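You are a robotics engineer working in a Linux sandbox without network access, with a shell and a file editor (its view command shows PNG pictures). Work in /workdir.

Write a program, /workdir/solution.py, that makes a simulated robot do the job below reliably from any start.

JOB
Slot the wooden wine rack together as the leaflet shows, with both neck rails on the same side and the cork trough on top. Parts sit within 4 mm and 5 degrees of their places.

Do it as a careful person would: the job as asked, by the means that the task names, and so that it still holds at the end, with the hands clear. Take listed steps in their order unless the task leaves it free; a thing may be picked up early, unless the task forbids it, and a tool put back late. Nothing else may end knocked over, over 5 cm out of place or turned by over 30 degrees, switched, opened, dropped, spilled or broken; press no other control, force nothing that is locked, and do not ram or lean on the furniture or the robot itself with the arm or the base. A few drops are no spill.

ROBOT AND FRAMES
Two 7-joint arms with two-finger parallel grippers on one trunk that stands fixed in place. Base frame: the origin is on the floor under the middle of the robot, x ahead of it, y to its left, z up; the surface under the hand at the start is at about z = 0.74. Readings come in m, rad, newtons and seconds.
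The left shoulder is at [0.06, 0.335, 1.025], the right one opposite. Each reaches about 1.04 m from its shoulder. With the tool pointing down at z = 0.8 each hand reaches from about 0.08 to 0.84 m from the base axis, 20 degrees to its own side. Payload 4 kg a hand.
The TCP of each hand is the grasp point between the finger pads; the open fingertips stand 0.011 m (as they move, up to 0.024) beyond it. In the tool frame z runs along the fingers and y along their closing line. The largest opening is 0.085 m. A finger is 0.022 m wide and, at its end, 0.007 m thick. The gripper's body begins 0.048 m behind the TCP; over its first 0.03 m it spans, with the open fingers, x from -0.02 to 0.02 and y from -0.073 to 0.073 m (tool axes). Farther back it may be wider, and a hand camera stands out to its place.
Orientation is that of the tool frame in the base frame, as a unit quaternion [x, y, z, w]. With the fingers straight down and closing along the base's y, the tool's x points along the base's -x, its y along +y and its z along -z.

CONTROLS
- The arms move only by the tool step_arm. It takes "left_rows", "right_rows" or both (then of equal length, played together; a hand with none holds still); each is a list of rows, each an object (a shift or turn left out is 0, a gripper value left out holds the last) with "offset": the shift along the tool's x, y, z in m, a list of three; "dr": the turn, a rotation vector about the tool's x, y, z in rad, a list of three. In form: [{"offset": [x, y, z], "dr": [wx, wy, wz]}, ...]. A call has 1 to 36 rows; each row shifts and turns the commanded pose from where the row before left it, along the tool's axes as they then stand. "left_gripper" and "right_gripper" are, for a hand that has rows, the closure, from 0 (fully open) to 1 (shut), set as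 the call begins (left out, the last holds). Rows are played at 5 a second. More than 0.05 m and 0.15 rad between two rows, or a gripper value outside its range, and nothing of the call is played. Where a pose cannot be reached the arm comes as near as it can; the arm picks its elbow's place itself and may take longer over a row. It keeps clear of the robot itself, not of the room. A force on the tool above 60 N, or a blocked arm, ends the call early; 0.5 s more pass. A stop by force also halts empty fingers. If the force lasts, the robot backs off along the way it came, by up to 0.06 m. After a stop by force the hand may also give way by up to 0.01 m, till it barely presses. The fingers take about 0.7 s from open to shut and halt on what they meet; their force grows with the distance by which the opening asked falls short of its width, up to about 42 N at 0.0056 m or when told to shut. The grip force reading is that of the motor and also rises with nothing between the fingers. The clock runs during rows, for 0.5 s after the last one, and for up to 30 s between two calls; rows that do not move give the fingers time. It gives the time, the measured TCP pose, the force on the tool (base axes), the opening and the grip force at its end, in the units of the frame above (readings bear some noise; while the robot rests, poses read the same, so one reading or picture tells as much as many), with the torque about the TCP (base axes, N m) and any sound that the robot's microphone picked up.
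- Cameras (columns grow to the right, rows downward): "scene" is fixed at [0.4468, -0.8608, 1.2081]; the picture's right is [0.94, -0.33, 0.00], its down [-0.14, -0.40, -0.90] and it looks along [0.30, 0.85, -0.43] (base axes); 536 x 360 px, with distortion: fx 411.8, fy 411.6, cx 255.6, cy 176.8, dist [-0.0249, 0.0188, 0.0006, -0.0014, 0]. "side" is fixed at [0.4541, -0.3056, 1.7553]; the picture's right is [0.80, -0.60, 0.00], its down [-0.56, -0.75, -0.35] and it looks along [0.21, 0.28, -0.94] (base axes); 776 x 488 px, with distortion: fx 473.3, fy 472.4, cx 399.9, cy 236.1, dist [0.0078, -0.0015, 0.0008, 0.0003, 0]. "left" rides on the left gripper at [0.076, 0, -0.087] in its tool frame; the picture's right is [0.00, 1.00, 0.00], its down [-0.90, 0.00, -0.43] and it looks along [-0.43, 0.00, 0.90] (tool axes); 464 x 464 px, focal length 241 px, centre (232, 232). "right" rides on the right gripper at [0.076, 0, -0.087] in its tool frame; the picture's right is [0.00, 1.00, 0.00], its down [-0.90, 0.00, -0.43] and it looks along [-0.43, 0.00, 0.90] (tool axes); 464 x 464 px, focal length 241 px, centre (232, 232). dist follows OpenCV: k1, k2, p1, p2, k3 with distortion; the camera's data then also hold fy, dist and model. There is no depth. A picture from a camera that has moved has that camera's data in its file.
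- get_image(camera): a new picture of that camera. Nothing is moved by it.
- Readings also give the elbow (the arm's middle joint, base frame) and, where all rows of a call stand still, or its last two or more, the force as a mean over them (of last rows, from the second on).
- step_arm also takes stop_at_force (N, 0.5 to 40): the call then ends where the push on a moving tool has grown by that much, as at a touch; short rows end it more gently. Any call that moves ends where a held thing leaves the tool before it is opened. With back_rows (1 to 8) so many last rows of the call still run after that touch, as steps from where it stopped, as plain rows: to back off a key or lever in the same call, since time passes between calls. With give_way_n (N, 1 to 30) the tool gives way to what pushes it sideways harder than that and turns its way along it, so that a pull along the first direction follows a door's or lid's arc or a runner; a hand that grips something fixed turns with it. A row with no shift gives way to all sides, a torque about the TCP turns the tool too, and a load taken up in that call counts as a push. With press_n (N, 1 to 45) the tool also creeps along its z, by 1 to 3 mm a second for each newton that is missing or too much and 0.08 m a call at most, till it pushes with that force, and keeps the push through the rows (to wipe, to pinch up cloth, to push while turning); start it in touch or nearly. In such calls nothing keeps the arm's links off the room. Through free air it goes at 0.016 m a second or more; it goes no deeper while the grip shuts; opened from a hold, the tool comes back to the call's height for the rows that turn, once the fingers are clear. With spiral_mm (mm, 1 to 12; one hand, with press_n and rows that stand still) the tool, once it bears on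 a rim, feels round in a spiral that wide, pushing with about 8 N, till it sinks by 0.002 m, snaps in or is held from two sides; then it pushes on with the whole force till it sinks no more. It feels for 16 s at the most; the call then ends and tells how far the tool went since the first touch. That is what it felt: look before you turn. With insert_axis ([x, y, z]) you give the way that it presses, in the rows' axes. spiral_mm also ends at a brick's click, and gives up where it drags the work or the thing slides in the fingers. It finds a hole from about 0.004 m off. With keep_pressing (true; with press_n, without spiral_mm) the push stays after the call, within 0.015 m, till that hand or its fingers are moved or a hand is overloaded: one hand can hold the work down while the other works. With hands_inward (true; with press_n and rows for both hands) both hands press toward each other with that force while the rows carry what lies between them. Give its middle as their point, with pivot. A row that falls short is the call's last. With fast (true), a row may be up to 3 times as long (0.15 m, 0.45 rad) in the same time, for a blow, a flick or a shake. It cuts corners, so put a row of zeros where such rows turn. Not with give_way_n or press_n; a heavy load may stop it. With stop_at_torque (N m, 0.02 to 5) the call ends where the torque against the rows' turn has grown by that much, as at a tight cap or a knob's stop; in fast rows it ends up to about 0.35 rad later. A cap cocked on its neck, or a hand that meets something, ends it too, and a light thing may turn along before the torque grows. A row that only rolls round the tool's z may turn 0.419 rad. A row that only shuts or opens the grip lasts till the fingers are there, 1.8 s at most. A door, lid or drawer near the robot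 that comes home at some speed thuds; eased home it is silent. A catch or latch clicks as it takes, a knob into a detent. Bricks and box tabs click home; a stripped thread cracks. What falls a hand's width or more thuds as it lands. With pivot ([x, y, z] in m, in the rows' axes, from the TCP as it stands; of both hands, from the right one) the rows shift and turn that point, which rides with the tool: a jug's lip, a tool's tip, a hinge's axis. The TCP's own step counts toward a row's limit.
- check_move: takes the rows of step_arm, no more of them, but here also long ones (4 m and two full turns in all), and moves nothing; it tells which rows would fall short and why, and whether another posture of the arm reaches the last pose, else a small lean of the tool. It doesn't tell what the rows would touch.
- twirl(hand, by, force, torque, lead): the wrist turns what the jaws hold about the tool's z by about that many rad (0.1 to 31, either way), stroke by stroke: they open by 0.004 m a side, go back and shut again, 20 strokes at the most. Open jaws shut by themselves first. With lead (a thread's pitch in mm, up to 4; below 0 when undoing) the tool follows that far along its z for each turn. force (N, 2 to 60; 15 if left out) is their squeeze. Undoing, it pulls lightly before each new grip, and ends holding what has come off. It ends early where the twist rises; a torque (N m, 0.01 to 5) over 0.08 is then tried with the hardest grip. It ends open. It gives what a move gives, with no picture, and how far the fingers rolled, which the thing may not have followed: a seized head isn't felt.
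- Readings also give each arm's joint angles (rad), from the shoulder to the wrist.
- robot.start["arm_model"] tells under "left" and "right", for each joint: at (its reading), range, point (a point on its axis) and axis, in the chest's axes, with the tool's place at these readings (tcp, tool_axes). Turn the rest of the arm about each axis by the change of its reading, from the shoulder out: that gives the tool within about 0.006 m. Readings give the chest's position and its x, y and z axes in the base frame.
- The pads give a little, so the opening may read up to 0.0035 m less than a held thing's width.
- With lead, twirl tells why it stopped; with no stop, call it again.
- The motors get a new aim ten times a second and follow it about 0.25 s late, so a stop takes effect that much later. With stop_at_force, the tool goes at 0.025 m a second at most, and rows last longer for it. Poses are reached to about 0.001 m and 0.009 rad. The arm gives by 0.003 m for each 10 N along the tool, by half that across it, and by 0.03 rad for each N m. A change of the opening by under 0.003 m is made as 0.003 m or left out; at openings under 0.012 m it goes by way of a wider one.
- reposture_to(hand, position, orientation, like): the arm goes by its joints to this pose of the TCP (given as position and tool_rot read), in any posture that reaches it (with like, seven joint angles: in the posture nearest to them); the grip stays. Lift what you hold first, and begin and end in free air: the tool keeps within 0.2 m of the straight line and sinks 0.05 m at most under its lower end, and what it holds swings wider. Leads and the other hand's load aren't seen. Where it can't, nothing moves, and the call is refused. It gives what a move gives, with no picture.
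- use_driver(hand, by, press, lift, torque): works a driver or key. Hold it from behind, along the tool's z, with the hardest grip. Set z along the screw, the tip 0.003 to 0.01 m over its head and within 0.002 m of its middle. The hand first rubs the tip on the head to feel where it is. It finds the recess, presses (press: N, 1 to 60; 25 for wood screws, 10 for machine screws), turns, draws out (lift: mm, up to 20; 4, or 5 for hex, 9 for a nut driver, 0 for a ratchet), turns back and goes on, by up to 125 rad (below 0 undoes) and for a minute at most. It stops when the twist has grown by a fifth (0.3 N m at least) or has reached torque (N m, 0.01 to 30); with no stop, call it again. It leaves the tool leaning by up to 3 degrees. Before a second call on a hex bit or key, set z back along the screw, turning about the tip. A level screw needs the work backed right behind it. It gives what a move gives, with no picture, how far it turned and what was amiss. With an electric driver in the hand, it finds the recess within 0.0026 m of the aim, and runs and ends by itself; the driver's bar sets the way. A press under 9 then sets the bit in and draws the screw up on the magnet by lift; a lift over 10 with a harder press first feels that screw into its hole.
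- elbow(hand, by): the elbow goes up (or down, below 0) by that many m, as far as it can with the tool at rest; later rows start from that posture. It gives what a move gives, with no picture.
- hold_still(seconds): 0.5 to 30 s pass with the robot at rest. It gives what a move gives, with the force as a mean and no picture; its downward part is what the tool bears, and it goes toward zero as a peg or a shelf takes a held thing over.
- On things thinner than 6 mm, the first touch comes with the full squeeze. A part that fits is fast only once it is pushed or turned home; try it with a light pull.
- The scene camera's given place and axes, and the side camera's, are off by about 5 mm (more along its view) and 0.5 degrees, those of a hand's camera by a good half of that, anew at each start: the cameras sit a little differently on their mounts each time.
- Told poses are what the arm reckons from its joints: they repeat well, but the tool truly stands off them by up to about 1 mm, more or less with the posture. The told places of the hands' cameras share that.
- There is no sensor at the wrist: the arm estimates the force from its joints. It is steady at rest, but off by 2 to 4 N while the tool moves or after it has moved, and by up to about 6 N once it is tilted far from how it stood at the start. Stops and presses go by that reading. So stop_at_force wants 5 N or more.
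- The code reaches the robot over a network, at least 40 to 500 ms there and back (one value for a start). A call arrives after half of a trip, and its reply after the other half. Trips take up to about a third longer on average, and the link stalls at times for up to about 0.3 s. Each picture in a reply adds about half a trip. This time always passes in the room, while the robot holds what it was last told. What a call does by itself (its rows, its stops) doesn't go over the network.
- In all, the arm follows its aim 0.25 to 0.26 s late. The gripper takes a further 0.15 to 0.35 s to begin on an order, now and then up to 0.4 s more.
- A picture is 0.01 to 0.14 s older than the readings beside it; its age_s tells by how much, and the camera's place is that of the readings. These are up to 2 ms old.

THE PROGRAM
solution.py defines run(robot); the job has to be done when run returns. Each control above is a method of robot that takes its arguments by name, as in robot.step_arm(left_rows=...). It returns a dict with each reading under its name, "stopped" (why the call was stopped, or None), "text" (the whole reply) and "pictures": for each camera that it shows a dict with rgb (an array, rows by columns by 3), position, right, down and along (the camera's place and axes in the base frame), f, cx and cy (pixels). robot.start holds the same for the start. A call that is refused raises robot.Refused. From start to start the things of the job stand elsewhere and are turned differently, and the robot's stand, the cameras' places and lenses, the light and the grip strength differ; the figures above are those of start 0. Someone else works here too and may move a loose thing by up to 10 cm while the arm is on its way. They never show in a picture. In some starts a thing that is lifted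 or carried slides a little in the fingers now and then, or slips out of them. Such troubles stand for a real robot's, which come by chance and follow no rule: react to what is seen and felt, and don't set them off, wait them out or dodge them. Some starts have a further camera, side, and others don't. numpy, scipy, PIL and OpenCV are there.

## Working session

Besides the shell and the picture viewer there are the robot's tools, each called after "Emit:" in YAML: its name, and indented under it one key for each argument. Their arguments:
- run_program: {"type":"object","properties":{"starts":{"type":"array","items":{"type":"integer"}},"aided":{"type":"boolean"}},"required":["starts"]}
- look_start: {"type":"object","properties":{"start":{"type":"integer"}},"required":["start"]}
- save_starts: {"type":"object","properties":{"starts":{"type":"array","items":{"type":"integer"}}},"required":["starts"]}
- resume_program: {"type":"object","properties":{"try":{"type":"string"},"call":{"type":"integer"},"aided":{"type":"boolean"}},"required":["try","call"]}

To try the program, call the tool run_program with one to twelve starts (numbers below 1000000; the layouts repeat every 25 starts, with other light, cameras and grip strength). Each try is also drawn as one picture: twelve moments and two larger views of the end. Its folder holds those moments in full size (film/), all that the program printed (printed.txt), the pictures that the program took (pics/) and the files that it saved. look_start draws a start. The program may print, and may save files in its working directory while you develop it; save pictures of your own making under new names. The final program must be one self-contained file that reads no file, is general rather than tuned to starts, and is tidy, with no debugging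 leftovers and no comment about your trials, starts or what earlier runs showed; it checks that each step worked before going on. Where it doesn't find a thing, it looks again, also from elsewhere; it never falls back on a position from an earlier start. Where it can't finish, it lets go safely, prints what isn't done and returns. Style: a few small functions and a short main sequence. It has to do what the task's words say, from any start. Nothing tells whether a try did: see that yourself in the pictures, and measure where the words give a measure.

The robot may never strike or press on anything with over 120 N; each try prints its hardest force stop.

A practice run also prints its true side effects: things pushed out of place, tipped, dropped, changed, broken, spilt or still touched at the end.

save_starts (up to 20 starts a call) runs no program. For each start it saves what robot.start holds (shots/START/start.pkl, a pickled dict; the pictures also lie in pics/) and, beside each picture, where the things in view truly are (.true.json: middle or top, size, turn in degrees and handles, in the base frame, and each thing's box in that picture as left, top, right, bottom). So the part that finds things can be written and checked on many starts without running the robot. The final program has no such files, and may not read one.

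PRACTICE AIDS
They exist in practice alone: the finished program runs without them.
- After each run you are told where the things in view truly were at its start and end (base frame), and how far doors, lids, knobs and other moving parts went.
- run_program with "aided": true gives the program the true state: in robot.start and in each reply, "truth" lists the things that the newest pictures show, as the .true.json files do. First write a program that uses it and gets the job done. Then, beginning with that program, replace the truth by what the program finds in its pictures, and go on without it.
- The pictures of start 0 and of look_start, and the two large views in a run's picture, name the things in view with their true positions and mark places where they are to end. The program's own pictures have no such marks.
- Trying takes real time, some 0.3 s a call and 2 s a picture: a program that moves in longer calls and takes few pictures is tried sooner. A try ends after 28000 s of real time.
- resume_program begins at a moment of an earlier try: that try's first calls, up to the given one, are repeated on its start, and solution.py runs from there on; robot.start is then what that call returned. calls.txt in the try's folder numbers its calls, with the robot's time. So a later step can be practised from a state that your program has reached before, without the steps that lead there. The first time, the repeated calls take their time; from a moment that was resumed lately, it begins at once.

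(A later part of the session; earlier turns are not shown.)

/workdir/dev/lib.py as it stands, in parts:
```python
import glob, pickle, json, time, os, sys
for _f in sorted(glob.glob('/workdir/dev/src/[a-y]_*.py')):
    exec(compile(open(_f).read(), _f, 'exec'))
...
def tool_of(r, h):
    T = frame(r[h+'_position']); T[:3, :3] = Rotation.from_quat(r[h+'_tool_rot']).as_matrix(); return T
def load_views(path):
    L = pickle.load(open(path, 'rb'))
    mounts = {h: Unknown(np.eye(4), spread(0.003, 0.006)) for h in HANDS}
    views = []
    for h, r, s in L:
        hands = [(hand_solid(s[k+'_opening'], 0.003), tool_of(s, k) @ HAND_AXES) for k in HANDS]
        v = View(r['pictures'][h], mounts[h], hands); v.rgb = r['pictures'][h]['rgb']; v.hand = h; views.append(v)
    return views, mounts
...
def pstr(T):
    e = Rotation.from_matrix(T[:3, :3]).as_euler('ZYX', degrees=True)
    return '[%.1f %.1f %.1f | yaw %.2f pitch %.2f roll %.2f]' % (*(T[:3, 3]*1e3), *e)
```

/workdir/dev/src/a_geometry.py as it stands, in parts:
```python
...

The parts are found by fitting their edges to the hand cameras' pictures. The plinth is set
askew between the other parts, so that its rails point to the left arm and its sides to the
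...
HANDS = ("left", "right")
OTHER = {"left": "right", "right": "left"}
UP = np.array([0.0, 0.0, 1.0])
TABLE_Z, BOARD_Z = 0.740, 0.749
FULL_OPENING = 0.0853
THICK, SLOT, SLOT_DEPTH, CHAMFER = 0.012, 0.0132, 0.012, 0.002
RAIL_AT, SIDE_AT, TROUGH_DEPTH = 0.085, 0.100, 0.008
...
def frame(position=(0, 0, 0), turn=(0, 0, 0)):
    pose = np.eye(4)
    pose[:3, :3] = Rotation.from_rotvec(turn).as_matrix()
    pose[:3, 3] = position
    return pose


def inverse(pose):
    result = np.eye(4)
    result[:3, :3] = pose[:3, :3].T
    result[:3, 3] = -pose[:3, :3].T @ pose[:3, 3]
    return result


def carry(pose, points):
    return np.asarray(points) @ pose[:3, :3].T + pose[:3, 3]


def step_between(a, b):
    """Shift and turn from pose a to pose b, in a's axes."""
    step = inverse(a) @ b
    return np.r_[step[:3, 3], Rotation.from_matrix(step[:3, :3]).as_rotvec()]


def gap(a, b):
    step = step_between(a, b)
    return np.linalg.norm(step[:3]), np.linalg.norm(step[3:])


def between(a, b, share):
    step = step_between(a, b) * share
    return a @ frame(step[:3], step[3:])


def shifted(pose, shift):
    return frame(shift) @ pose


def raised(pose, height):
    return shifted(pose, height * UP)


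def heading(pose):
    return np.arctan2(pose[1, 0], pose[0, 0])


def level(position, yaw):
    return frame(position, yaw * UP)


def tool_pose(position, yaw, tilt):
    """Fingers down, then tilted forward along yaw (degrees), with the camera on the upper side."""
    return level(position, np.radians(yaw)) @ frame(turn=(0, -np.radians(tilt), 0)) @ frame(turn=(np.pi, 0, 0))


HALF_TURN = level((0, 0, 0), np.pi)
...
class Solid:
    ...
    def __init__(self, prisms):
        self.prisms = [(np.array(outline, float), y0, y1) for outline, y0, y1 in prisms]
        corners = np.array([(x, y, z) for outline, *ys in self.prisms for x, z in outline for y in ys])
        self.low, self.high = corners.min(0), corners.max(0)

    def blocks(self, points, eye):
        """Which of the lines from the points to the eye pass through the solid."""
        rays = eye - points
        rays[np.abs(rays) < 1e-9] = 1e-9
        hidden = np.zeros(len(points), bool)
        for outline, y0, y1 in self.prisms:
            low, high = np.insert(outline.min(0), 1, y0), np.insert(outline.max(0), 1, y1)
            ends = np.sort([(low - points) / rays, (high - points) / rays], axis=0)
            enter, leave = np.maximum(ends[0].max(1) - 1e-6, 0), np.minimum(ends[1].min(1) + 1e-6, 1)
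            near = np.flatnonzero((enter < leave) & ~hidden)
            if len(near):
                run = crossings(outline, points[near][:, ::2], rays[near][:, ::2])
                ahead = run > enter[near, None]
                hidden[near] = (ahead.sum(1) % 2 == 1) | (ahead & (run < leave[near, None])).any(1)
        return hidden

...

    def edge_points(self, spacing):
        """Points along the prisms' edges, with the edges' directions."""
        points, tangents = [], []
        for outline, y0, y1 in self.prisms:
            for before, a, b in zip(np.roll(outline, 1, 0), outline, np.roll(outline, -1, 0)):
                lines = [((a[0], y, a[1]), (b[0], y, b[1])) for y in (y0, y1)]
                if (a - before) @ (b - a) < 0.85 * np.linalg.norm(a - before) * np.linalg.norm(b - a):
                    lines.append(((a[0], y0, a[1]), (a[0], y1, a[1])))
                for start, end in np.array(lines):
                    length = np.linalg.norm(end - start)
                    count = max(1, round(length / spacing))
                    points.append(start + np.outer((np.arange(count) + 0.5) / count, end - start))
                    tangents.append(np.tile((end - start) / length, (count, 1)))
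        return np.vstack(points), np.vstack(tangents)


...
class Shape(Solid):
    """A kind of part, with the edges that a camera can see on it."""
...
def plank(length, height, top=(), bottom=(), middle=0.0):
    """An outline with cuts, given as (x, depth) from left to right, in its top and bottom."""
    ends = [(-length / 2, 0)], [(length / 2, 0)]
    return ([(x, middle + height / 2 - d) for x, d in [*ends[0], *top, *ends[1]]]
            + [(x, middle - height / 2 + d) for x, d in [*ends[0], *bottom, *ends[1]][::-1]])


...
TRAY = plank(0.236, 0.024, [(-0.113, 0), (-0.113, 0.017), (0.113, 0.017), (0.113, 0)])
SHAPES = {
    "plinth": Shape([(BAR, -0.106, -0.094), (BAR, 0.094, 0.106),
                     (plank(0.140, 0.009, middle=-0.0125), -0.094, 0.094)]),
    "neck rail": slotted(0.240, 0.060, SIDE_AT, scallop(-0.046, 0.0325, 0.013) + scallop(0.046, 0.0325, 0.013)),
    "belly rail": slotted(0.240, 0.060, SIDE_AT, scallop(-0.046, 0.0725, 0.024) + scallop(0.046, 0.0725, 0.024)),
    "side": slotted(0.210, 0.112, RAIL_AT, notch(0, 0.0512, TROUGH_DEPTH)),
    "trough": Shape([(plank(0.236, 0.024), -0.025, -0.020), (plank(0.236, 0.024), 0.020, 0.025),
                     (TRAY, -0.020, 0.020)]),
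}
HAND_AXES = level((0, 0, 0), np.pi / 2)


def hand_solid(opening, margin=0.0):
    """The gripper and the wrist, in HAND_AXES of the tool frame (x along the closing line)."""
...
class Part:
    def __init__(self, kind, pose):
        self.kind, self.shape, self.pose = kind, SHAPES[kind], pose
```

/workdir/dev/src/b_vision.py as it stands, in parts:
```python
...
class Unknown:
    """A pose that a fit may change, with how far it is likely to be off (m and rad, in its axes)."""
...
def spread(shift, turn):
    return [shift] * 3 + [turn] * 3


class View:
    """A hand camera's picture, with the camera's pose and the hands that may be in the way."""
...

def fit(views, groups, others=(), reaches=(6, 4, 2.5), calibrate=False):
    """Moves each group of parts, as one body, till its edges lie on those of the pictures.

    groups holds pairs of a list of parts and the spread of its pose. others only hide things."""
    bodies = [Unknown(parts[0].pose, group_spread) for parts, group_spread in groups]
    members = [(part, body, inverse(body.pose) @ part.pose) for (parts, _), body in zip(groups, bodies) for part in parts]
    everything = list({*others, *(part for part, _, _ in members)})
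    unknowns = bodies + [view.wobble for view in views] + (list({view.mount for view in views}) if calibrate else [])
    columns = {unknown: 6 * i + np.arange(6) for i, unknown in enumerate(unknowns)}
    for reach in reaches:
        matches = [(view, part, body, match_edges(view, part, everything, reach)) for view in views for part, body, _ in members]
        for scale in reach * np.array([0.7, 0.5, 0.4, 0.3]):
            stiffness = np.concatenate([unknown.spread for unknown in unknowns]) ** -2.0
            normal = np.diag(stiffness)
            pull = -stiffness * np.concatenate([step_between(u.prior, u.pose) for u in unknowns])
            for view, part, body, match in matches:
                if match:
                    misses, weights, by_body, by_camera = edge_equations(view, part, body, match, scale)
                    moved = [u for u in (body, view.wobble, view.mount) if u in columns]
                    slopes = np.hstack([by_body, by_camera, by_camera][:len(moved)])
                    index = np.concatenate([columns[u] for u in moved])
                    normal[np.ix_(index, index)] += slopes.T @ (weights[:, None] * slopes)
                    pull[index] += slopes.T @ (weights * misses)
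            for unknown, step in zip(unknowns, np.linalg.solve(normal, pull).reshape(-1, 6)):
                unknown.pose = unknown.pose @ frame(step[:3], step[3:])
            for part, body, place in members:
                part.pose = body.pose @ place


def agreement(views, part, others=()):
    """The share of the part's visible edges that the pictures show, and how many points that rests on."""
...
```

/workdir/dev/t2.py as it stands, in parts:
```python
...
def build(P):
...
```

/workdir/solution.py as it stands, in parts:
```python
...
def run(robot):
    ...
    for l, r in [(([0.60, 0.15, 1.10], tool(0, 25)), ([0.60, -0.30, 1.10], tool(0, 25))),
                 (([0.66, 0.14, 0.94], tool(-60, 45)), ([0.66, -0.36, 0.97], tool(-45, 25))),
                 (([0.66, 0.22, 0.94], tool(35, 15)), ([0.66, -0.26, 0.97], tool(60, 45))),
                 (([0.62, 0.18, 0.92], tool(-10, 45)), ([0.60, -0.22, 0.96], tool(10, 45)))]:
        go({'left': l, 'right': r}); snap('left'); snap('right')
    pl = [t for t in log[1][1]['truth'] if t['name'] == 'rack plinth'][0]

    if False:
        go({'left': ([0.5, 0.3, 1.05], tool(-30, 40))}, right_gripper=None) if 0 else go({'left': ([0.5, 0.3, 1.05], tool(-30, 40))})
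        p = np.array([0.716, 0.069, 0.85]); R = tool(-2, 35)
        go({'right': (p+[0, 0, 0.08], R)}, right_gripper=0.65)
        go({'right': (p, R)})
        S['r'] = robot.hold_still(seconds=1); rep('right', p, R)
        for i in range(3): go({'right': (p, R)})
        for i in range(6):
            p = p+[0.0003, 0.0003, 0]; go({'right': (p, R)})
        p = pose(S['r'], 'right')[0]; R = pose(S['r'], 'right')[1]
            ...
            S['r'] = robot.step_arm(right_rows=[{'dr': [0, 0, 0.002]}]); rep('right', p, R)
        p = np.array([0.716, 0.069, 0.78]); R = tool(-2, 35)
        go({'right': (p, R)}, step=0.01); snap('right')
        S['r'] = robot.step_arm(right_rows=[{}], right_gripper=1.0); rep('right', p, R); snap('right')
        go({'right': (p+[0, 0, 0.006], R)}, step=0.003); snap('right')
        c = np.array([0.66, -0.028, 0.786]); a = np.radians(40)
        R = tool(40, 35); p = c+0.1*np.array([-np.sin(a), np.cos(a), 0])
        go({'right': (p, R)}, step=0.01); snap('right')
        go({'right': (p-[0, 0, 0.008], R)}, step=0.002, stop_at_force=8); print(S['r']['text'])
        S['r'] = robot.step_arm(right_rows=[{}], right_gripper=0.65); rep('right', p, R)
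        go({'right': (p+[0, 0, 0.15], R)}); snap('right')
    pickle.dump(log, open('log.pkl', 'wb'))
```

View /tmp/a.png

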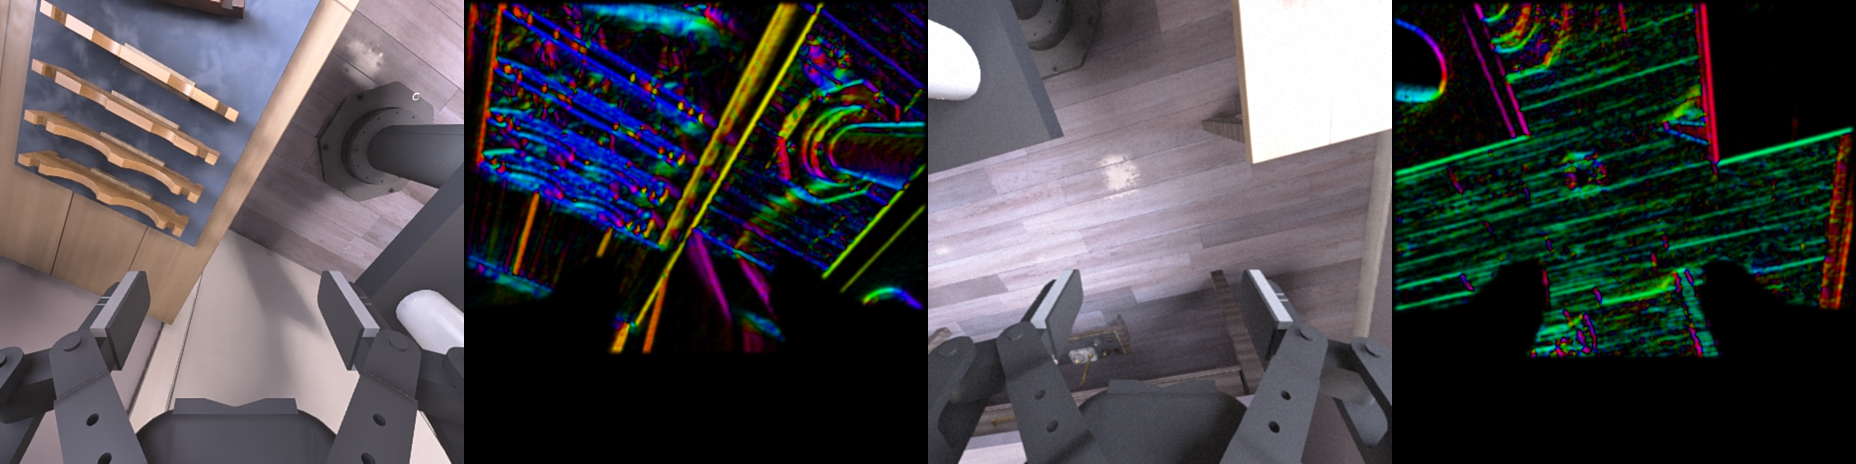

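```bash
cd /workdir/dev; python3 -c "
from lib import *
for st in (23,11,7,13):
    L=pickle.load(open(f'/workdir/runs/005_start{st}/log.pkl','rb'))
    s=pickle.load(open(f'/workdir/shots/{st}/start.pkl','rb'))
    print(st,[pstr(tool_of(s,h)) for h in HANDS],s['left_joint angles'],s['right_joint angles'])
    for h,r,s in L[::2]: print('  ',s['stopped'],[pstr(tool_of(s,h)) for h in HANDS],s['left_joint angles'],s['right_joint angles'])
for st in range(25):
    s=pickle.load(open(f'/workdir/shots/{st}/start.pkl','rb'))
    print(st,[round(np.degrees(heading(tool_of(s,h)))) for h in HANDS],s['left_joint angles'],s['right_joint angles'])
"
```

```text
23 ['[507.7 285.3 1047.2 | yaw 180.00 pitch 0.11 roll 180.00]', '[328.7 -553.0 1079.5 | yaw 179.89 pitch 0.11 roll -179.89]'] [-0.574, 0.592, -1.178, 1.408, 0.543, 1.492, 2.562] [-0.524, 0.089, 0.188, 1.658, -0.016, 1.395, -2.426]
   None ['[516.2 273.5 1052.4 | yaw -61.52 pitch -2.05 roll -178.51]', '[327.2 -552.7 1078.1 | yaw 75.37 pitch 0.32 roll 179.96]'] [0.372, 0.34, 0.375, 1.44, -0.143, 1.344, 1.084] [0.171, 1.005, 2.25, 1.688, -0.84, 2.047, -3.061]
   None ['[524.6 265.6 1045.5 | yaw -61.59 pitch -4.45 roll -178.95]', '[327.2 -551.0 1076.8 | yaw 74.88 pitch 0.33 roll 179.38]'] [0.351, 0.353, 0.363, 1.447, -0.187, 1.312, 1.107] [0.175, 1.007, 2.255, 1.698, -0.843, 2.046, -3.065]
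   None ['[534.8 262.1 1037.9 | yaw -53.87 pitch -5.47 roll -178.37]', '[328.7 -550.1 1075.6 | yaw 74.88 pitch 0.33 roll 179.38]'] [0.37, 0.363, 0.384, 1.459, -0.202, 1.267, 0.979] [0.178, 1.011, 2.255, 1.702, -0.846, 2.046, -3.067]
   None ['[541.6 255.1 1027.4 | yaw -50.55 pitch -8.53 roll -177.36]', '[327.9 -548.7 1074.4 | yaw 74.89 pitch -0.04 roll 179.11]'] [0.379, 0.351, 0.386, 1.52, -0.229, 1.169, 0.932] [0.18, 1.009, 2.253, 1.71, -0.845, 2.046, -3.063]
11 ['[437.0 143.1 1085.6 | yaw 180.00 pitch 0.00 roll 180.00]', '[374.5 -682.4 1008.7 | yaw 180.00 pitch 0.00 roll 180.00]'] [-0.063, 0.347, -0.754, 1.407, 0.236, 1.48, 2.459] [-0.866, 0.421, -0.033, 1.445, 0.014, 1.278, -2.309]
   None ['[450.7 143.7 1087.5 | yaw -62.02 pitch -1.83 roll -179.04]', '[372.7 -680.2 1008.0 | yaw 79.13 pitch 0.04 roll 179.59]'] [0.972, 0.302, 0.747, 1.436, -0.216, 1.45, 0.853] [-0.161, 1.185, 2.056, 1.492, -1.185, 2.049, -3.061]
   None ['[463.1 143.3 1078.6 | yaw -61.69 pitch -4.41 roll -179.10]', '[372.0 -678.7 1007.9 | yaw 78.97 pitch 0.04 roll 179.59]'] [0.937, 0.305, 0.742, 1.461, -0.255, 1.395, 0.887] [-0.157, 1.185, 2.058, 1.496, -1.182, 2.047, -3.058]
   None ['[477.8 149.5 1067.1 | yaw -54.64 pitch -5.10 roll -178.39]', '[374.2 -674.6 1006.5 | yaw 79.13 pitch -0.34 roll 178.97]'] [0.927, 0.328, 0.763, 1.478, -0.272, 1.346, 0.801] [-0.15, 1.183, 2.054, 1.51, -1.185, 2.049, -3.058]
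   None ['[488.4 152.0 1056.8 | yaw -51.27 pitch -8.25 roll -177.31]', '[374.2 -671.2 1005.5 | yaw 78.56 pitch -0.42 roll 179.06]'] [0.932, 0.311, 0.771, 1.541, -0.286, 1.243, 0.768] [-0.141, 1.185, 2.058, 1.52, -1.18, 2.047, -3.063]
7 ['[523.5 146.1 990.7 | yaw 180.00 pitch 0.00 roll 180.00]', '[544.0 -311.7 992.7 | yaw 180.00 pitch 0.11 roll 180.00]'] [0.073, 0.546, -0.506, 1.372, 0.265, 1.29, 2.55] [-0.548, 0.689, -1.08, 1.41, 0.607, 1.396, 2.606]
   None ['[601.3 150.3 1099.1 | yaw 0.05 pitch -24.49 roll 179.75]', '[601.2 -299.8 1099.3 | yaw 0.25 pitch -24.71 roll 179.95]'] [1.206, 0.726, 1.616, 1.4, -0.86, 1.319, 0.291] [0.981, 0.599, 1.585, 1.52, -0.841, 1.262, 0.607]
   None ['[660.1 141.0 940.2 | yaw -60.12 pitch -44.99 roll -179.32]', '[660.2 -361.3 969.1 | yaw -45.55 pitch -24.74 roll -179.88]'] [0.36, 0.682, 0.574, 1.662, -1.391, 1.035, 1.983] [0.805, 1.03, 1.576, 1.459, -0.979, 1.203, -0.129]
   None ['[660.4 220.3 939.7 | yaw 34.86 pitch -14.69 roll 179.97]', '[658.6 -259.7 969.6 | yaw 60.98 pitch -44.75 roll 179.27]'] [0.838, 0.944, 1.262, 1.286, -0.81, 1.253, -0.3] [0.288, 0.757, 0.908, 1.576, -1.403, 1.421, 2.063]
   None ['[619.7 178.9 920.2 | yaw -10.11 pitch -44.71 roll -179.57]', '[599.9 -219.9 960.1 | yaw 9.36 pitch -44.98 roll -179.53]'] [0.098, 0.487, -0.295, 2.079, -0.885, -0.302, 0.829] [1.045, 0.522, 1.152, 2.164, -1.836, 0.503, 1.658]
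13 ['[499.5 214.3 1039.8 | yaw 179.89 pitch 0.00 roll -180.00]', '[471.9 -269.9 1070.3 | yaw 179.89 pitch 0.11 roll 180.00]'] [-0.199, 0.447, -0.709, 1.417, 0.291, 1.384, 2.628] [-0.644, 0.565, -1.346, 1.456, 0.55, 1.546, 2.466]
   None ['[599.5 150.1 1100.1 | yaw 0.03 pitch -25.07 roll 179.88]', '[600.6 -298.6 1099.6 | yaw 0.25 pitch -24.37 roll 179.95]'] [1.206, 0.606, 1.435, 1.412, -0.677, 1.194, 0.176] [0.827, 0.356, 1.084, 1.511, -0.443, 1.054, 0.307]
   None ['[659.8 140.0 940.3 | yaw -60.34 pitch -45.09 roll -179.62]', '[661.4 -361.6 971.0 | yaw -44.83 pitch -25.23 roll -179.96]'] [0.159, 0.642, 0.251, 1.648, -1.243, 0.871, 1.929] [0.745, 0.808, 1.206, 1.459, -0.606, 0.972, -0.353]
   None ['[660.0 219.6 939.7 | yaw 34.99 pitch -15.01 roll 179.85]', '[660.0 -259.2 969.9 | yaw 60.29 pitch -44.91 roll 179.59]'] [0.803, 0.871, 1.103, 1.293, -0.667, 1.171, -0.387] [-0.291, 0.625, -0.084, 1.552, -0.918, 0.934, 1.84]
   None ['[620.5 180.1 920.3 | yaw -9.93 pitch -44.84 roll -180.00]', '[599.9 -219.8 959.2 | yaw 9.38 pitch -45.12 roll -179.55]'] [0.183, 0.475, -0.169, 2.084, -0.721, -0.258, 0.646] [0.499, 0.333, 0.358, 2.149, -2.447, 0.145, 2.372]
0 [180, 180] [-0.044, 0.36, -0.389, 1.436, 0.136, 1.372, 2.791] [-0.607, 0.583, -1.251, 1.573, 0.56, 1.395, 2.447]
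1 [180, 180] [-0.047, 0.211, -0.511, 1.557, 0.105, 1.401, 2.669] [-0.473, 0.555, -1.175, 1.417, 0.51, 1.497, 2.459]
2 [180, 180] [-0.115, 0.389, -0.525, 1.421, 0.195, 1.382, 2.728] [-0.504, 0.407, 0.33, 1.363, -0.131, 1.393, -2.309]
3 [180, 180] [-0.154, 0.419, -0.602, 1.45, 0.239, 1.344, 2.683] [-0.668, 0.426, 0.168, 1.473, -0.072, 1.25, -2.299]
4 [180, 180] [-0.061, 0.305, -0.684, 1.443, 0.194, 1.461, 2.52] [-0.944, 0.415, -0.103, 1.412, 0.042, 1.314, -2.302]
5 [180, 180] [-0.056, 0.522, -0.684, 1.3, 0.325, 1.429, 2.534] [-0.935, 0.44, -0.148, 1.48, 0.066, 1.227, -2.363]
6 [180, 180] [-0.054, 0.314, -0.688, 1.445, 0.199, 1.454, 2.508] [-0.098, 0.337, -0.763, 1.468, 0.232, 1.429, 2.473]
7 [180, 180] [0.073, 0.546, -0.506, 1.372, 0.265, 1.29, 2.55] [-0.548, 0.689, -1.08, 1.41, 0.607, 1.396, 2.606]
8 [180, 180] [-0.264, 0.41, -0.747, 1.377, 0.276, 1.461, 2.669] [-0.044, 0.541, -0.707, 1.279, 0.344, 1.442, 2.508]
9 [180, 180] [0.229, 0.333, -0.391, 1.384, 0.126, 1.449, 2.525] [-0.782, 0.675, -1.518, 1.614, 0.675, 1.504, 2.365]
10 [180, 180] [0.668, 0.304, -0.093, 1.573, 0.03, 1.267, 2.377] [-0.803, 0.654, -1.529, 1.597, 0.654, 1.524, 2.391]
11 [180, 180] [-0.063, 0.347, -0.754, 1.407, 0.236, 1.48, 2.459] [-0.866, 0.421, -0.033, 1.445, 0.014, 1.278, -2.309]
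12 [180, 180] [-0.176, 0.497, -0.717, 1.477, 0.333, 1.29, 2.571] [-0.689, 0.084, 0.073, 1.662, -0.007, 1.396, -2.377]
13 [180, 180] [-0.199, 0.447, -0.709, 1.417, 0.291, 1.384, 2.628] [-0.644, 0.565, -1.346, 1.456, 0.55, 1.546, 2.466]
14 [180, 180] [-0.087, 0.304, -0.689, 1.517, 0.194, 1.391, 2.527] [-0.44, 0.543, -1.016, 1.574, 0.475, 1.292, 2.496]
15 [180, 180] [-0.284, 0.396, -0.723, 1.445, 0.264, 1.4, 2.697] [-0.119, 0.538, -0.785, 1.307, 0.372, 1.443, 2.503]
16 [180, 180] [-0.124, 0.267, -0.689, 1.491, 0.169, 1.443, 2.573] [0.089, 0.323, -0.557, 1.354, 0.169, 1.51, 2.508]
17 [180, 180] [-0.162, 0.384, -0.52, 1.552, 0.197, 1.257, 2.754] [-0.449, 0.571, -1.143, 1.456, 0.518, 1.443, 2.443]
18 [180, 180] [0.115, 0.396, -0.588, 1.463, 0.222, 1.349, 2.426] [-0.459, 0.564, -1.155, 1.436, 0.515, 1.47, 2.452]
19 [180, 180] [0.04, 0.538, -0.581, 1.293, 0.29, 1.393, 2.536] [-0.304, 0.518, -0.92, 1.428, 0.412, 1.395, 2.515]
20 [180, 180] [0.105, 0.321, -0.52, 1.414, 0.159, 1.447, 2.52] [-0.74, 0.415, 0.103, 1.443, -0.044, 1.285, -2.293]
21 [180, 180] [0.255, 0.386, -0.424, 1.388, 0.157, 1.401, 2.464] [-0.791, 0.576, -1.47, 1.511, 0.572, 1.566, 2.478]
22 [180, 180] [0.038, 0.583, -0.653, 1.272, 0.346, 1.398, 2.473] [-0.665, 0.541, -1.342, 1.438, 0.524, 1.566, 2.498]
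23 [180, 180] [-0.574, 0.592, -1.178, 1.408, 0.543, 1.492, 2.562] [-0.524, 0.089, 0.188, 1.658, -0.016, 1.395, -2.426]
24 [180, 180] [-0.138, 0.445, -0.623, 1.44, 0.26, 1.339, 2.644] [-0.253, 0.552, -0.874, 1.475, 0.429, 1.312, 2.484]
```

```bash
cd /workdir/dev
python3 - <<'EOF'
s=open('src/a_geometry.py').read()
s=s.replace("""        self.low, self.high = corners.min(0), corners.max(0)
""","""        self.low, self.high = corners.min(0), corners.max(0)
        self.boxes = [(np.insert(outline.min(0), 1, y0), np.insert(outline.max(0), 1, y1))
                      for outline, y0, y1 in self.prisms]
""")
s=s.replace("""        for outline, y0, y1 in self.prisms:
            low, high = np.insert(outline.min(0), 1, y0), np.insert(outline.max(0), 1, y1)
""","""        for (outline, _, _), (low, high) in zip(self.prisms, self.boxes):
""")
s=s.replace("""    def edge_points(self, spacing):""","""    def distance(self, points):
        \"\"\"From each point to the nearest prism's box; below 0 inside it.\"\"\"
        beyond = np.array([np.maximum(low - points, points - high) for low, high in self.boxes])
        return (np.linalg.norm(np.maximum(beyond, 0), axis=-1) + np.minimum(beyond.max(-1), 0)).min(0)

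    def edge_points(self, spacing):""")
s=s.replace("""                     (TRAY, -0.020, 0.020)]),
""","""                     (TRAY, -0.020, 0.020)]),
    "board": Shape([(plank(0.320, BOARD_Z - TABLE_Z), -0.400, 0.400)]),
    "rail holder": Shape([(plank(0.100, 0.012), -0.015, -0.007), (plank(0.100, 0.012), 0.007, 0.015)]),
    "side holder": Shape([(plank(0.130, 0.016), -0.015, -0.007), (plank(0.130, 0.016), 0.007, 0.015)]),
""")
s=s.replace("""        self.kind, self.shape, self.pose = kind, SHAPES[kind], pose
""","""        self.kind, self.shape, self.pose = kind, SHAPES[kind], pose

    @property
    def centre(self):
        return self.pose[:3, 3]

    @property
    def points(self):
        return carry(self.pose, self.shape.points)
""")
open('src/a_geometry.py','w').write(s)
s=open('src/b_vision.py').read()
s=s.replace("""    unknowns = bodies + [view.wobble for view in views] + (list({view.mount for view in views}) if calibrate else [])
""","""    unknowns = bodies + list(cameras)
""").replace("calibrate=False):","cameras=()):")
s=s.replace("""others only hide things.\"\"\"""","""others only hide things.
    cameras are those of the views' wobbles and mounts that are to be fitted along.\"\"\"""")
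open('src/b_vision.py','w').write(s)
EOF
cat > src/d_arms.py <<'EOF'


# ------------------------------------------------------------------ the arms

SHOULDERS = {"left": np.array([0.06, 0.335, 1.025]), "right": np.array([0.06, -0.335, 1.025])}
WRIST, CAMERA, CAMERA_DIP = np.array([0, 0, -0.31]), np.array([0.076, 0, -0.087]), 25.5
SHORTEST_REACH, LONGEST_REACH = 0.28, 0.725


def reach_margin(hand, tool):
    """How much farther the wrist could go from the shoulder, or nearer to it."""
    reach = np.linalg.norm(carry(tool, WRIST) - SHOULDERS[hand])
    return min(LONGEST_REACH - reach, reach - SHORTEST_REACH)


def poses_along(start, path, stride):
    poses = [start]
    for goal in path:
        origin = poses[-1]
        shift, turn = gap(origin, goal)
        count = max(1, int(np.ceil(max(shift, 0.3 * turn) / stride - 1e-6)))
        poses += [between(origin, goal, (i + 1) / count) for i in range(count)]
    return poses


def rows_through(poses):
    steps = [step_between(a, b) for a, b in zip(poses, poses[1:])]
    return [{"offset": step[:3].tolist(), "dr": step[3:].tolist()} for step in steps]


class Arms:
    """The robot's two hands, their commanded poses and their cameras."""

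    def __init__(self, robot):
        self.robot, self.reading = robot, robot.start
        self.aims = {hand: self.pose(hand) for hand in HANDS}
        self.mounts = {hand: Unknown(np.eye(4), spread(0.003, 0.006)) for hand in HANDS}

    def pose(self, hand):
        return frame(self.reading[hand + "_position"], Rotation.from_quat(self.reading[hand + "_tool_rot"]).as_rotvec())

    def opening(self, hand):
        return self.reading[hand + "_opening"]

    def move(self, hand, path, stride=0.04, opening=None, force=None):
        """Goes through the poses of the path, stride a row; tells whether the tool got to its end."""
        poses = poses_along(self.aims[hand], path, stride)
        options = {} if force is None else {"stop_at_force": force}
        if opening is not None:
            options[hand + "_gripper"] = float(np.clip(1 - opening / FULL_OPENING, 0, 1))
        for first in range(0, len(poses) - 1, 35):
            leg = poses[first:first + 36]
            self.reading = self.robot.step_arm(**{hand + "_rows": rows_through(leg + leg[-1:])}, **options)
            shift, turn = gap(leg[-1], self.pose(hand))
            if self.reading["stopped"] or shift > 0.006 or turn > 0.04:
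                self.aims[hand] = self.pose(hand)
                return False
            self.aims[hand] = between(leg[-1], self.pose(hand), 0.25)
        return True

    def grip(self, hand, opening):
        closure = float(np.clip(1 - opening / FULL_OPENING, 0, 1))
        self.reading = self.robot.step_arm(**{hand + "_rows": [{}], hand + "_gripper": closure})

    def look(self, hand):
        picture = self.robot.get_image(camera=hand)["pictures"][hand]
        hands = [(hand_solid(self.opening(h), 0.003), self.pose(h) @ HAND_AXES) for h in HANDS]
        return View(picture, self.mounts[hand], hands)


# ------------------------------------------------------------------ keeping clear

def hand_points(opening):
    """Points on the gripper, the wrist and the camera, in the tool frame."""
    housing = CAMERA + np.array(list(itertools.product((-0.02, 0.02), (-0.025, 0, 0.025), (-0.03, 0.01))))
    return np.vstack([carry(HAND_AXES, hand_solid(opening).edge_points(0.008)[0]), housing])


def clearance(points, poses, parts):
    """How near the points, carried to each of the poses, come to the parts or the table."""
    swept = np.vstack([carry(pose, points) for pose in poses])
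    return min([swept[:, 2].min() - TABLE_Z] + [part.shape.distance(carry(inverse(part.pose), swept)).min() for part in parts])


def hands_apart(a, b):
    """The room between two hands at these tool poses, each taken as a thick rod with a camera on it."""
    rod = np.vstack([np.outer(np.linspace(0.1, 1, 8), WRIST), CAMERA * (0.6, 1, 1)])
    return cKDTree(carry(a, rod)).query(carry(b, rod))[0].min() - 0.13


def looking_at(target, yaw, tilt, distance):
    """The tool pose that shows the target in the free, upper part of its camera's picture."""
    tool = tool_pose((0, 0, 0), yaw, tilt)
    dip = np.radians(CAMERA_DIP - 12)
    return shifted(tool, target - carry(tool, CAMERA + distance * np.array([-np.sin(dip), 0, np.cos(dip)])))
EOF
cat > src/e_task.py <<'EOF'


# ------------------------------------------------------------------ the job

QUARTER = np.pi / 2
RAIL_Z, SIDE_Z, TIER, TROUGH_Z = 0.023, 0.085, 0.124, 0.269
STEPS = [(kind, level((x, y, z), yaw)) for lift in (0, TIER) for kind, x, y, z, yaw in (
    ("neck rail", -RAIL_AT, 0, RAIL_Z + lift, QUARTER), ("belly rail", RAIL_AT, 0, RAIL_Z + lift, QUARTER),
    ("side", 0, -SIDE_AT, SIDE_Z + lift, 0), ("side", 0, SIDE_AT, SIDE_Z + lift, 0))]
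STEPS.append(("trough", level((0, 0, TROUGH_Z), QUARTER)))
RACK_YAW = np.radians(60)
GRIP_DEPTH = {"plinth": -0.004, "neck rail": 0.008, "belly rail": 0.010, "side": 0.014, "trough": -0.003}
IN_HAND = [0.005, 0.001, 0.005, 0.01, 0.1, 0.01]


class Setback(Exception):
    """A step that didn't work out."""


def width_of(part):
    return 0.050 if part.kind == "trough" else THICK


def grasps(part):
    """Tool poses, in the part's frame, that take it from above over its middle, each with a cost."""
    for y in (-SIDE_AT, SIDE_AT) if part.kind == "plinth" else (0,):
        for yaw, tilt in itertools.product((0, 180), (40, 45, 35, 50, 30)):
            point = (-0.005 * np.cos(np.radians(yaw)), y, part.shape.high[2] - GRIP_DEPTH[part.kind])
            yield tool_pose(point, yaw, tilt), abs(tilt - 38) * 0.0005


class Job:
    def __init__(self, robot):
        self.arms = Arms(robot)
        self.parts, self.fixtures, self.rack = [], [], []

    def around(self, *parts):
        return [other for other in self.parts + self.fixtures if other not in parts]

    # -------- moving about

    def travel(self, hand, goal, opening=None, load=None):
        """Up, across and down to the goal, high enough for the hand and its load to clear everything."""
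        start = self.arms.aims[hand]
        points = hand_points(max(opening or 0, self.arms.opening(hand)))
        if load:
            points = np.vstack([points, carry(inverse(start), load.points[::3])])
        things = [thing for thing in self.parts + self.fixtures if thing is not load]
        for height in max(start[2, 3], goal[2, 3]) + np.arange(0, 0.4, 0.015):
            over = [raised(pose, height - pose[2, 3]) for pose in (start, goal)]
            if clearance(points, [raised(pose, -0.012) for pose in poses_along(over[0], over[1:], 0.02)], things) > 0.008:
                break
        path = [pose for pose, end in zip(over, (start, goal)) if gap(pose, end)[0] > 0.001] + [goal]
        if load or path[0] is not over[0]:
            arrived = self.arms.move(hand, path, 0.03 if load else 0.04, opening)
        else:
            arrived = self.arms.move(hand, path[:1]) and self.arms.move(hand, path[1:], opening=opening)
        if not arrived:
            raise Setback(f"the {hand} hand didn't get there: {self.arms.reading['stopped']}")

    def lookout(self, hand, target, facing, avoid):
        """A pose from which the hand sees the target, about along facing, clear of the other hand's poses."""
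        points, wall = hand_points(FULL_OPENING), self.board.centre[1] + 0.44
        options = itertools.product(range(-90, 91, 15), (55, 45, 35), (0.30, 0.34, 0.38, 0.44))
        for turn, tilt, distance in sorted(options, key=lambda o: abs(o[0]) + 2 * (55 - o[1]) + 300 * o[2]):
            pose = looking_at(target, facing + turn, tilt, distance)
            if (reach_margin(hand, pose) > 0.03 and carry(pose, WRIST)[1] < wall
                    and all(hands_apart(pose, other) > 0.06 for other in avoid)
                    and clearance(points, [pose], self.around()) > 0.03):
                return pose
        return self.rest_pose(hand)

    def rest_pose(self, hand):
        return tool_pose((0.50, 0.30 if hand == "left" else -0.42, 1.10), -20 if hand == "left" else 20, 25)

    # -------- finding things

    def survey(self):
        arms, views = self.arms, []
        for hand in HANDS:
            way = np.sign(arms.reading[hand + "_joint angles"][6]) * (-1 if hand == "left" else 1)
            start = raised(arms.aims[hand], 1.08 - arms.aims[hand][2, 3])
            arms.move(hand, [start @ frame(turn=(0, 0, way * QUARTER * k)) for k in (1, 2)], 0.044)
        for hand, stops in (("left", [((0.60, 0.15, 1.10), 0, 25), ((0.66, 0.14, 0.95), -60, 45), ((0.66, 0.22, 0.95), 35, 15), ((0.56, 0.24, 0.98), -10, 45)]),
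                            ("right", [((0.60, -0.30, 1.10), 0, 25), ((0.66, -0.36, 0.98), -45, 25), ((0.66, -0.26, 0.98), 60, 45), ((0.60, -0.22, 0.98), 10, 45)])):
            for stop in stops:
                arms.move(hand, [tool_pose(*stop)])
                views.append(arms.look(hand))
        self.parts, self.board = TRUTH(self.arms.robot)
        cameras = [view.wobble for view in views] + list(arms.mounts.values())
        fit(views, [([part], ANY_WAY if part.kind == "trough" else [0.003, 0.003, 0.001, 0.003, 0.003, 0.02]) for part in self.parts],
            reaches=(8, 6, 4, 2.5), cameras=cameras)
        self.fixtures = [self.board]
        for part in self.parts:
            if part.kind[-4:] in ("rail", "side"):
                holder = Part(part.kind[-4:] + " holder", part.pose)
                holder.pose = level((*part.centre[:2], BOARD_Z + holder.shape.high[2]), heading(part.pose))
                self.fixtures.append(holder)
        LOG("survey", self.parts, views, self.around())

    def confirm(self, views, part, how=ANY_WAY, reaches=(8, 6, 4, 2.5)):
        fit(views, [([part], how)], self.around(part), reaches)
        LOG("confirm", [part], views, self.around())
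        return agreement(views, part, self.around(part))[0] > 0.6

    # -------- handling

    def plan(self, part, target):
        """The hand, the grasp and the way round of the target that are easiest to reach."""
        points, options = hand_points(width_of(part) + 0.016), []
        for hand, (grasp, cost), goal in itertools.product(HANDS, grasps(part), (target, target @ HALF_TURN)):
            ends = [part.pose @ grasp, goal @ grasp]
            margin = min(reach_margin(hand, raised(pose, lift)) for pose in ends for lift in (0, 0.05))
            if margin > 0 and gap(*ends)[1] < 2:
                room = clearance(points, ends[:1], self.around(part))
                options.append((min(margin, 0.05) + 5 * min(room, 0.008) - cost, hand, grasp, goal))
        if not options:
            raise Setback(f"the {part.kind} is out of reach")
        return max(options, key=lambda option: option[0])[1:]

    def pick(self, hand, part, grasp):
        arms = self.arms
        self.travel(hand, raised(part.pose @ grasp, 0.07), width_of(part) + 0.016)
        if not self.confirm([arms.look(hand)], part, spread(0.003, 0.01)):
            raise Setback(f"the {part.kind} isn't where it was")
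        arms.move(hand, [raised(part.pose @ grasp, 0.035)], 0.02)
        if not arms.move(hand, [part.pose @ grasp], 0.005, force=10):
            raise Setback(f"the fingers met something over the {part.kind}")
        arms.grip(hand, 0)
        if abs(arms.opening(hand) - width_of(part)) > 0.004:
            raise Setback(f"the {part.kind} isn't in the fingers")

    def set_plinth(self):
        arms = self.arms
        plinth = next(part for part in self.parts if part.kind == "plinth")
        self.rack = [plinth]
        target = level((*carry(self.board.pose, (-0.018, 0.002, 0))[:2], plinth.centre[2]), RACK_YAW)
        hand, grasp, goal = self.plan(plinth, target)
        arms.move(OTHER[hand], [self.rest_pose(OTHER[hand])])
        self.pick(hand, plinth, grasp)
        held = inverse(plinth.pose) @ arms.aims[hand]
        centred = shifted(plinth.pose, target[:3, 3] - plinth.centre)
        slide = [plinth.pose, centred] + poses_along(centred, [goal], 0.03)[1:]
        arms.move(hand, [raised(pose @ held, 0.004) for pose in slide], 0.012)
        arms.move(hand, [goal @ held], 0.002)
        arms.grip(hand, THICK + 0.016)
        plinth.pose = target
        arms.move(hand, [raised(arms.aims[hand], 0.12)])
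        if not self.confirm([arms.look(hand)], plinth, RESTING, (12, 8, 6, 4, 2.5)):
            raise Setback("the plinth isn't where it was put")

    def measure(self, hand, part, held):
        """Fits the held part and the rack to both cameras' pictures; gives the part's pose in the tool."""
        views = [self.arms.look(h) for h in (hand, OTHER[hand])]
        part.pose = self.arms.pose(hand) @ held
        fit(views, [([part], IN_HAND), (self.rack, RESTING)], self.around(), (10, 6, 4, 2.5), [views[1].wobble])
        LOG("measure", [part] + self.rack, views, self.around(), held=step_between(held, inverse(self.arms.pose(hand)) @ part.pose))
        if agreement(views, part, self.around(part))[0] < 0.55:
            raise Setback(f"the {part.kind} isn't seen in the hand")
        return inverse(self.arms.pose(hand)) @ part.pose

    def add(self, kind, place):
        arms, plinth = self.arms, self.rack[0]
        part = min((p for p in self.parts if p.kind == kind and p not in self.rack), key=lambda p: gap(p.pose, plinth.pose)[0])
        hand, grasp, goal = self.plan(part, plinth.pose @ place)
        place = inverse(plinth.pose) @ goal
        engaged = TROUGH_DEPTH if kind == "trough" else 2 * SLOT_DEPTH
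        facing = np.degrees(RACK_YAW) - (0 if hand == "left" else 90)
        busy = poses_along(raised(part.pose @ grasp, 0.1), [raised(goal @ grasp, 0.06), goal @ grasp], 0.04)
        self.travel(OTHER[hand], self.lookout(OTHER[hand], goal[:3, 3] + 0.015 * UP, facing, busy + [arms.aims[hand]]), FULL_OPENING)
        self.pick(hand, part, grasp)
        held = inverse(arms.pose(hand)) @ part.pose
        self.travel(hand, raised(goal, engaged + 0.022) @ inverse(held), load=part)
        held = self.measure(hand, part, held)
        for attempt in range(4):
            arms.move(hand, [raised(plinth.pose @ place, h) @ inverse(held) for h in (engaged + 0.018, engaged + 0.004)], 0.005)
            held = self.measure(hand, part, held)
            LOG("above", [], [], [], off=step_between(plinth.pose @ place, part.pose))
            arms.move(hand, [raised(plinth.pose @ place, h) @ inverse(held) for h in (engaged + 0.001, -0.0005)], 0.002, force=12)
            held = self.measure(hand, part, held)
            LOG("down", [], [], [], off=step_between(plinth.pose @ place, part.pose))
            if gap(plinth.pose @ place, part.pose)[0] < 0.003:
                break
            arms.move(hand, [raised(arms.aims[hand], engaged + 0.015)], 0.01)
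        else:
            raise Setback(f"the {kind} doesn't go in")
        arms.grip(hand, width_of(part) + 0.016)
        arms.move(hand, [raised(arms.aims[hand], 0.06)], 0.02)
        views = [arms.look(h) for h in (hand, OTHER[hand])]
        fit(views, [([part], spread(0.003, 0.03)), (self.rack, RESTING)], self.around(), (4, 3, 2.5), [views[1].wobble])
        LOG("seated", [part] + self.rack, views, self.around(), off=step_between(plinth.pose @ place, part.pose))
        self.rack.append(part)


def run(robot):
    job = Job(robot)
    try:
        job.survey()
        job.set_plinth()
        for kind, place in STEPS:
            job.add(kind, place)
    except Setback as setback:
        print("Not done:", setback)
        for hand in HANDS:
            job.arms.look(hand)
        robot.get_image(camera="scene")
EOF
cat > src/z_dev.py <<'EOF'


# ---- dev only
import pickle, time, traceback
_calls, _out, _truth = [], [], {}
def _p(T):
    e = Rotation.from_matrix(T[:3, :3]).as_euler('ZYX', degrees=True)
    return '[%.1f %.1f %.1f|%.1f %.1f %.1f]' % (*(T[:3, 3]*1e3), *e)
def LOG(tag, parts=(), views=(), others=(), **kw):
    s = '#%d %s' % (len(_calls), tag)
    for p in parts[:10 if tag == 'survey' else 2]:
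        s += ' %s %s' % (p.kind, _p(p.pose))
        if len(views): s += ' ' + '/'.join('%.2f(%d)' % agreement(v, p, others) for v in ([[v] for v in views] if len(views) < 3 else [views]))
    for k, v in kw.items():
        s += ' %s=%s' % (k, np.round(v*1e3, 1).tolist() if isinstance(v, np.ndarray) else v)
    _out.append(s)
def TRUTH(robot):
    parts, board = [], None
    for t in _truth.values():
        k = {'rack plinth': 'plinth', 'rack side': 'side', 'cork trough': 'trough'}.get(t['name'], t['name'])
        if k in SHAPES and not any(np.linalg.norm(p.centre-t['centre']) < .02 for p in parts):
            parts.append(Part(k, level(t['centre'], np.radians(t['yaw']+(90 if k == 'plinth' else 0)))))
    r = min([p for p in parts if p.kind == 'neck rail'], key=lambda p: p.centre[1])
    return parts, Part('board', level((*carry(r.pose, (0.01, -0.175, 0))[:2], 0.7445), heading(r.pose)))
class _Spy:
    def __init__(self, robot): self._r = robot; self.start = robot.start; self.Refused = robot.Refused
    def __getattr__(self, name):
        def call(**kw):
            try: r = getattr(self._r, name)(**kw)
            except self._r.Refused as e:
                _calls.append((name, kw, {'refused': str(e)})); _out.append('REFUSED %s %s' % (name, e)); raise
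            _calls.append((name, kw, {k: ({c: {a: b for a, b in p.items() if a != 'rgb'} for c, p in v.items()} if k == 'pictures' else v) for k, v in r.items()}))
            for t in r.get('truth') or []: _truth[(t['name'], tuple(t['centre']))] = t
            if 'left_position' in r:
                h = 'left' if 'left_rows' in kw or kw.get('hand') == 'left' else 'right'
                T = frame(r[h+'_position'], Rotation.from_quat(r[h+'_tool_rot']).as_rotvec())
                extra = [l for l in r['text'].split('\n') if not l.startswith(('time', 'left_', 'right_', 'chest', 'left joints', 'right joints'))]
                _out.append('  %d t%.0f %s %s n%d %s F%s o%.1f g%.0f %s' % (len(_calls), r['time'], name[:4], h[0], len(kw.get(h+'_rows', [])), _p(T), r[h+'_wrist_force'], r[h+'_opening']*1e3, r[h+'_finger_force'], ' '.join(extra)[:200]))
            return r
        return call
_run = run
def run(robot):
    t = time.time()
    try: _run(_Spy(robot))
    except Exception: _out.append(traceback.format_exc()); print(traceback.format_exc()[-600:])
    if not getattr(robot, 'replay', False):
        open('log.txt', 'w').write('\n'.join(_out)+'\n')
        pickle.dump(({k: v for k, v in robot.start.items() if k != 'pictures'}, _calls), open('calls.pkl', 'wb'))
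    print('real', round(time.time()-t), 'cpu', round(time.process_time()))
EOF
cat > build.py <<'EOF'
import glob, sys, re
dev = len(sys.argv) > 1
s = ''.join(open(f).read() for f in sorted(glob.glob('/workdir/dev/src/[a-y]_*.py')))
if dev: s += open('/workdir/dev/src/z_dev.py').read()
else: s = re.sub(r'(?m)^ *LOG\(.*\n', '', s)
open('/workdir/solution.py', 'w').write(s); compile(s, 'solution.py', 'exec'); print(len(s.split('\n')), 'lines')
EOF
python3 build.py dev; df -h /workdir | tail -1
```

```text
819 lines
/dev/vda        252G  1.7G   80G   2% /
```

Emit:
run_program:
  starts: [0]
  aided: true

```text
start 0: the program ran to its end; ended at 146 s after 93 calls; force stops 0; side effects: flush door leaf is still touched; picture: runs/006_start0/film.png
truly, at the start (base frame, m): rack plinth middle [0.718, -0.031, 0.766], turned -92.0 degrees; neck rail middle [0.693, 0.145, 0.779], turned -2.0 degrees; belly rail middle [0.696, 0.265, 0.779], turned -2.0 degrees; rack side middle [0.684, -0.2, 0.805], turned -2.0 degrees; rack side middle [0.683, -0.248, 0.805], turned -2.0 degrees; neck rail middle [0.694, 0.205, 0.779], turned -2.0 degrees; belly rail middle [0.698, 0.325, 0.779], turned -2.0 degrees; rack side middle [0.681, -0.296, 0.805], turned -2.0 degrees; rack side middle [0.68, -0.344, 0.805], turned -2.0 degrees; cork trough middle [0.679, -0.401, 0.761], turned -2.0 degrees; door lever middle [0.339, 0.572, 1.021], turned to -0.0 degrees (shut 0.0, open 40.0); blue work board middle [0.698, -0.03, 0.752], turned -92.0 degrees
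truly, at the end (base frame, m): rack plinth middle [0.678, -0.027, 0.766], turned -30.0 degrees; neck rail middle [0.636, -0.101, 0.789], turned -30.0 degrees; belly rail middle [0.721, 0.046, 0.789], turned -30.0 degrees; rack side middle [0.764, -0.077, 0.851], turned 60.0 degrees; rack side middle [0.683, -0.248, 0.805], turned -2.0 degrees; neck rail middle [0.694, 0.205, 0.779], turned -2.0 degrees; belly rail middle [0.698, 0.325, 0.779], turned -2.0 degrees; rack side middle [0.681, -0.296, 0.805], turned -2.0 degrees; rack side middle [0.68, -0.344, 0.805], turned -2.0 degrees; cork trough middle [0.679, -0.401, 0.761], turned -2.0 degrees; blue work board middle [0.698, -0.03, 0.752], turned -92.0 degrees; wine rack leaflet middle [1.014, -0.158, 0.873], turned -90.0 degrees
truly, parts that move: door lever turns from 0 (shut) to 40 (open) degrees: -0 at the start, -0 to -0 on the way, -0 at the end
Not done: the left hand didn't get there: stopped in row 5 (left hand): the arm was blocked (upper arm on something outside); the commanded pose is now the measured one
real 224 cpu 6
```

```bash
cd /workdir; cut -c1-260 runs/006_start0/log.txt | sed -n '12,200p'; python3 -c "
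import pickle
s,c=pickle.load(open('runs/006_start0/calls.pkl','rb'))
for i,(n,k,r) in enumerate(c):
    if 'left_rows' in k and i>55: print(i+1,r['left_joint angles'],r['left_elbow'])
"
```

```text
cut: runs/006_start0/log.txt: No such file or directory
Traceback (most recent call last):
  File "<string>", line 3, in <module>
    s,c=pickle.load(open('runs/006_start0/calls.pkl','rb'))
                    ~~~~^^^^^^^^^^^^^^^^^^^^^^^^^^^^^^^^^^
FileNotFoundError: [Errno 2] No such file or directory: 'runs/006_start0/calls.pkl'
```

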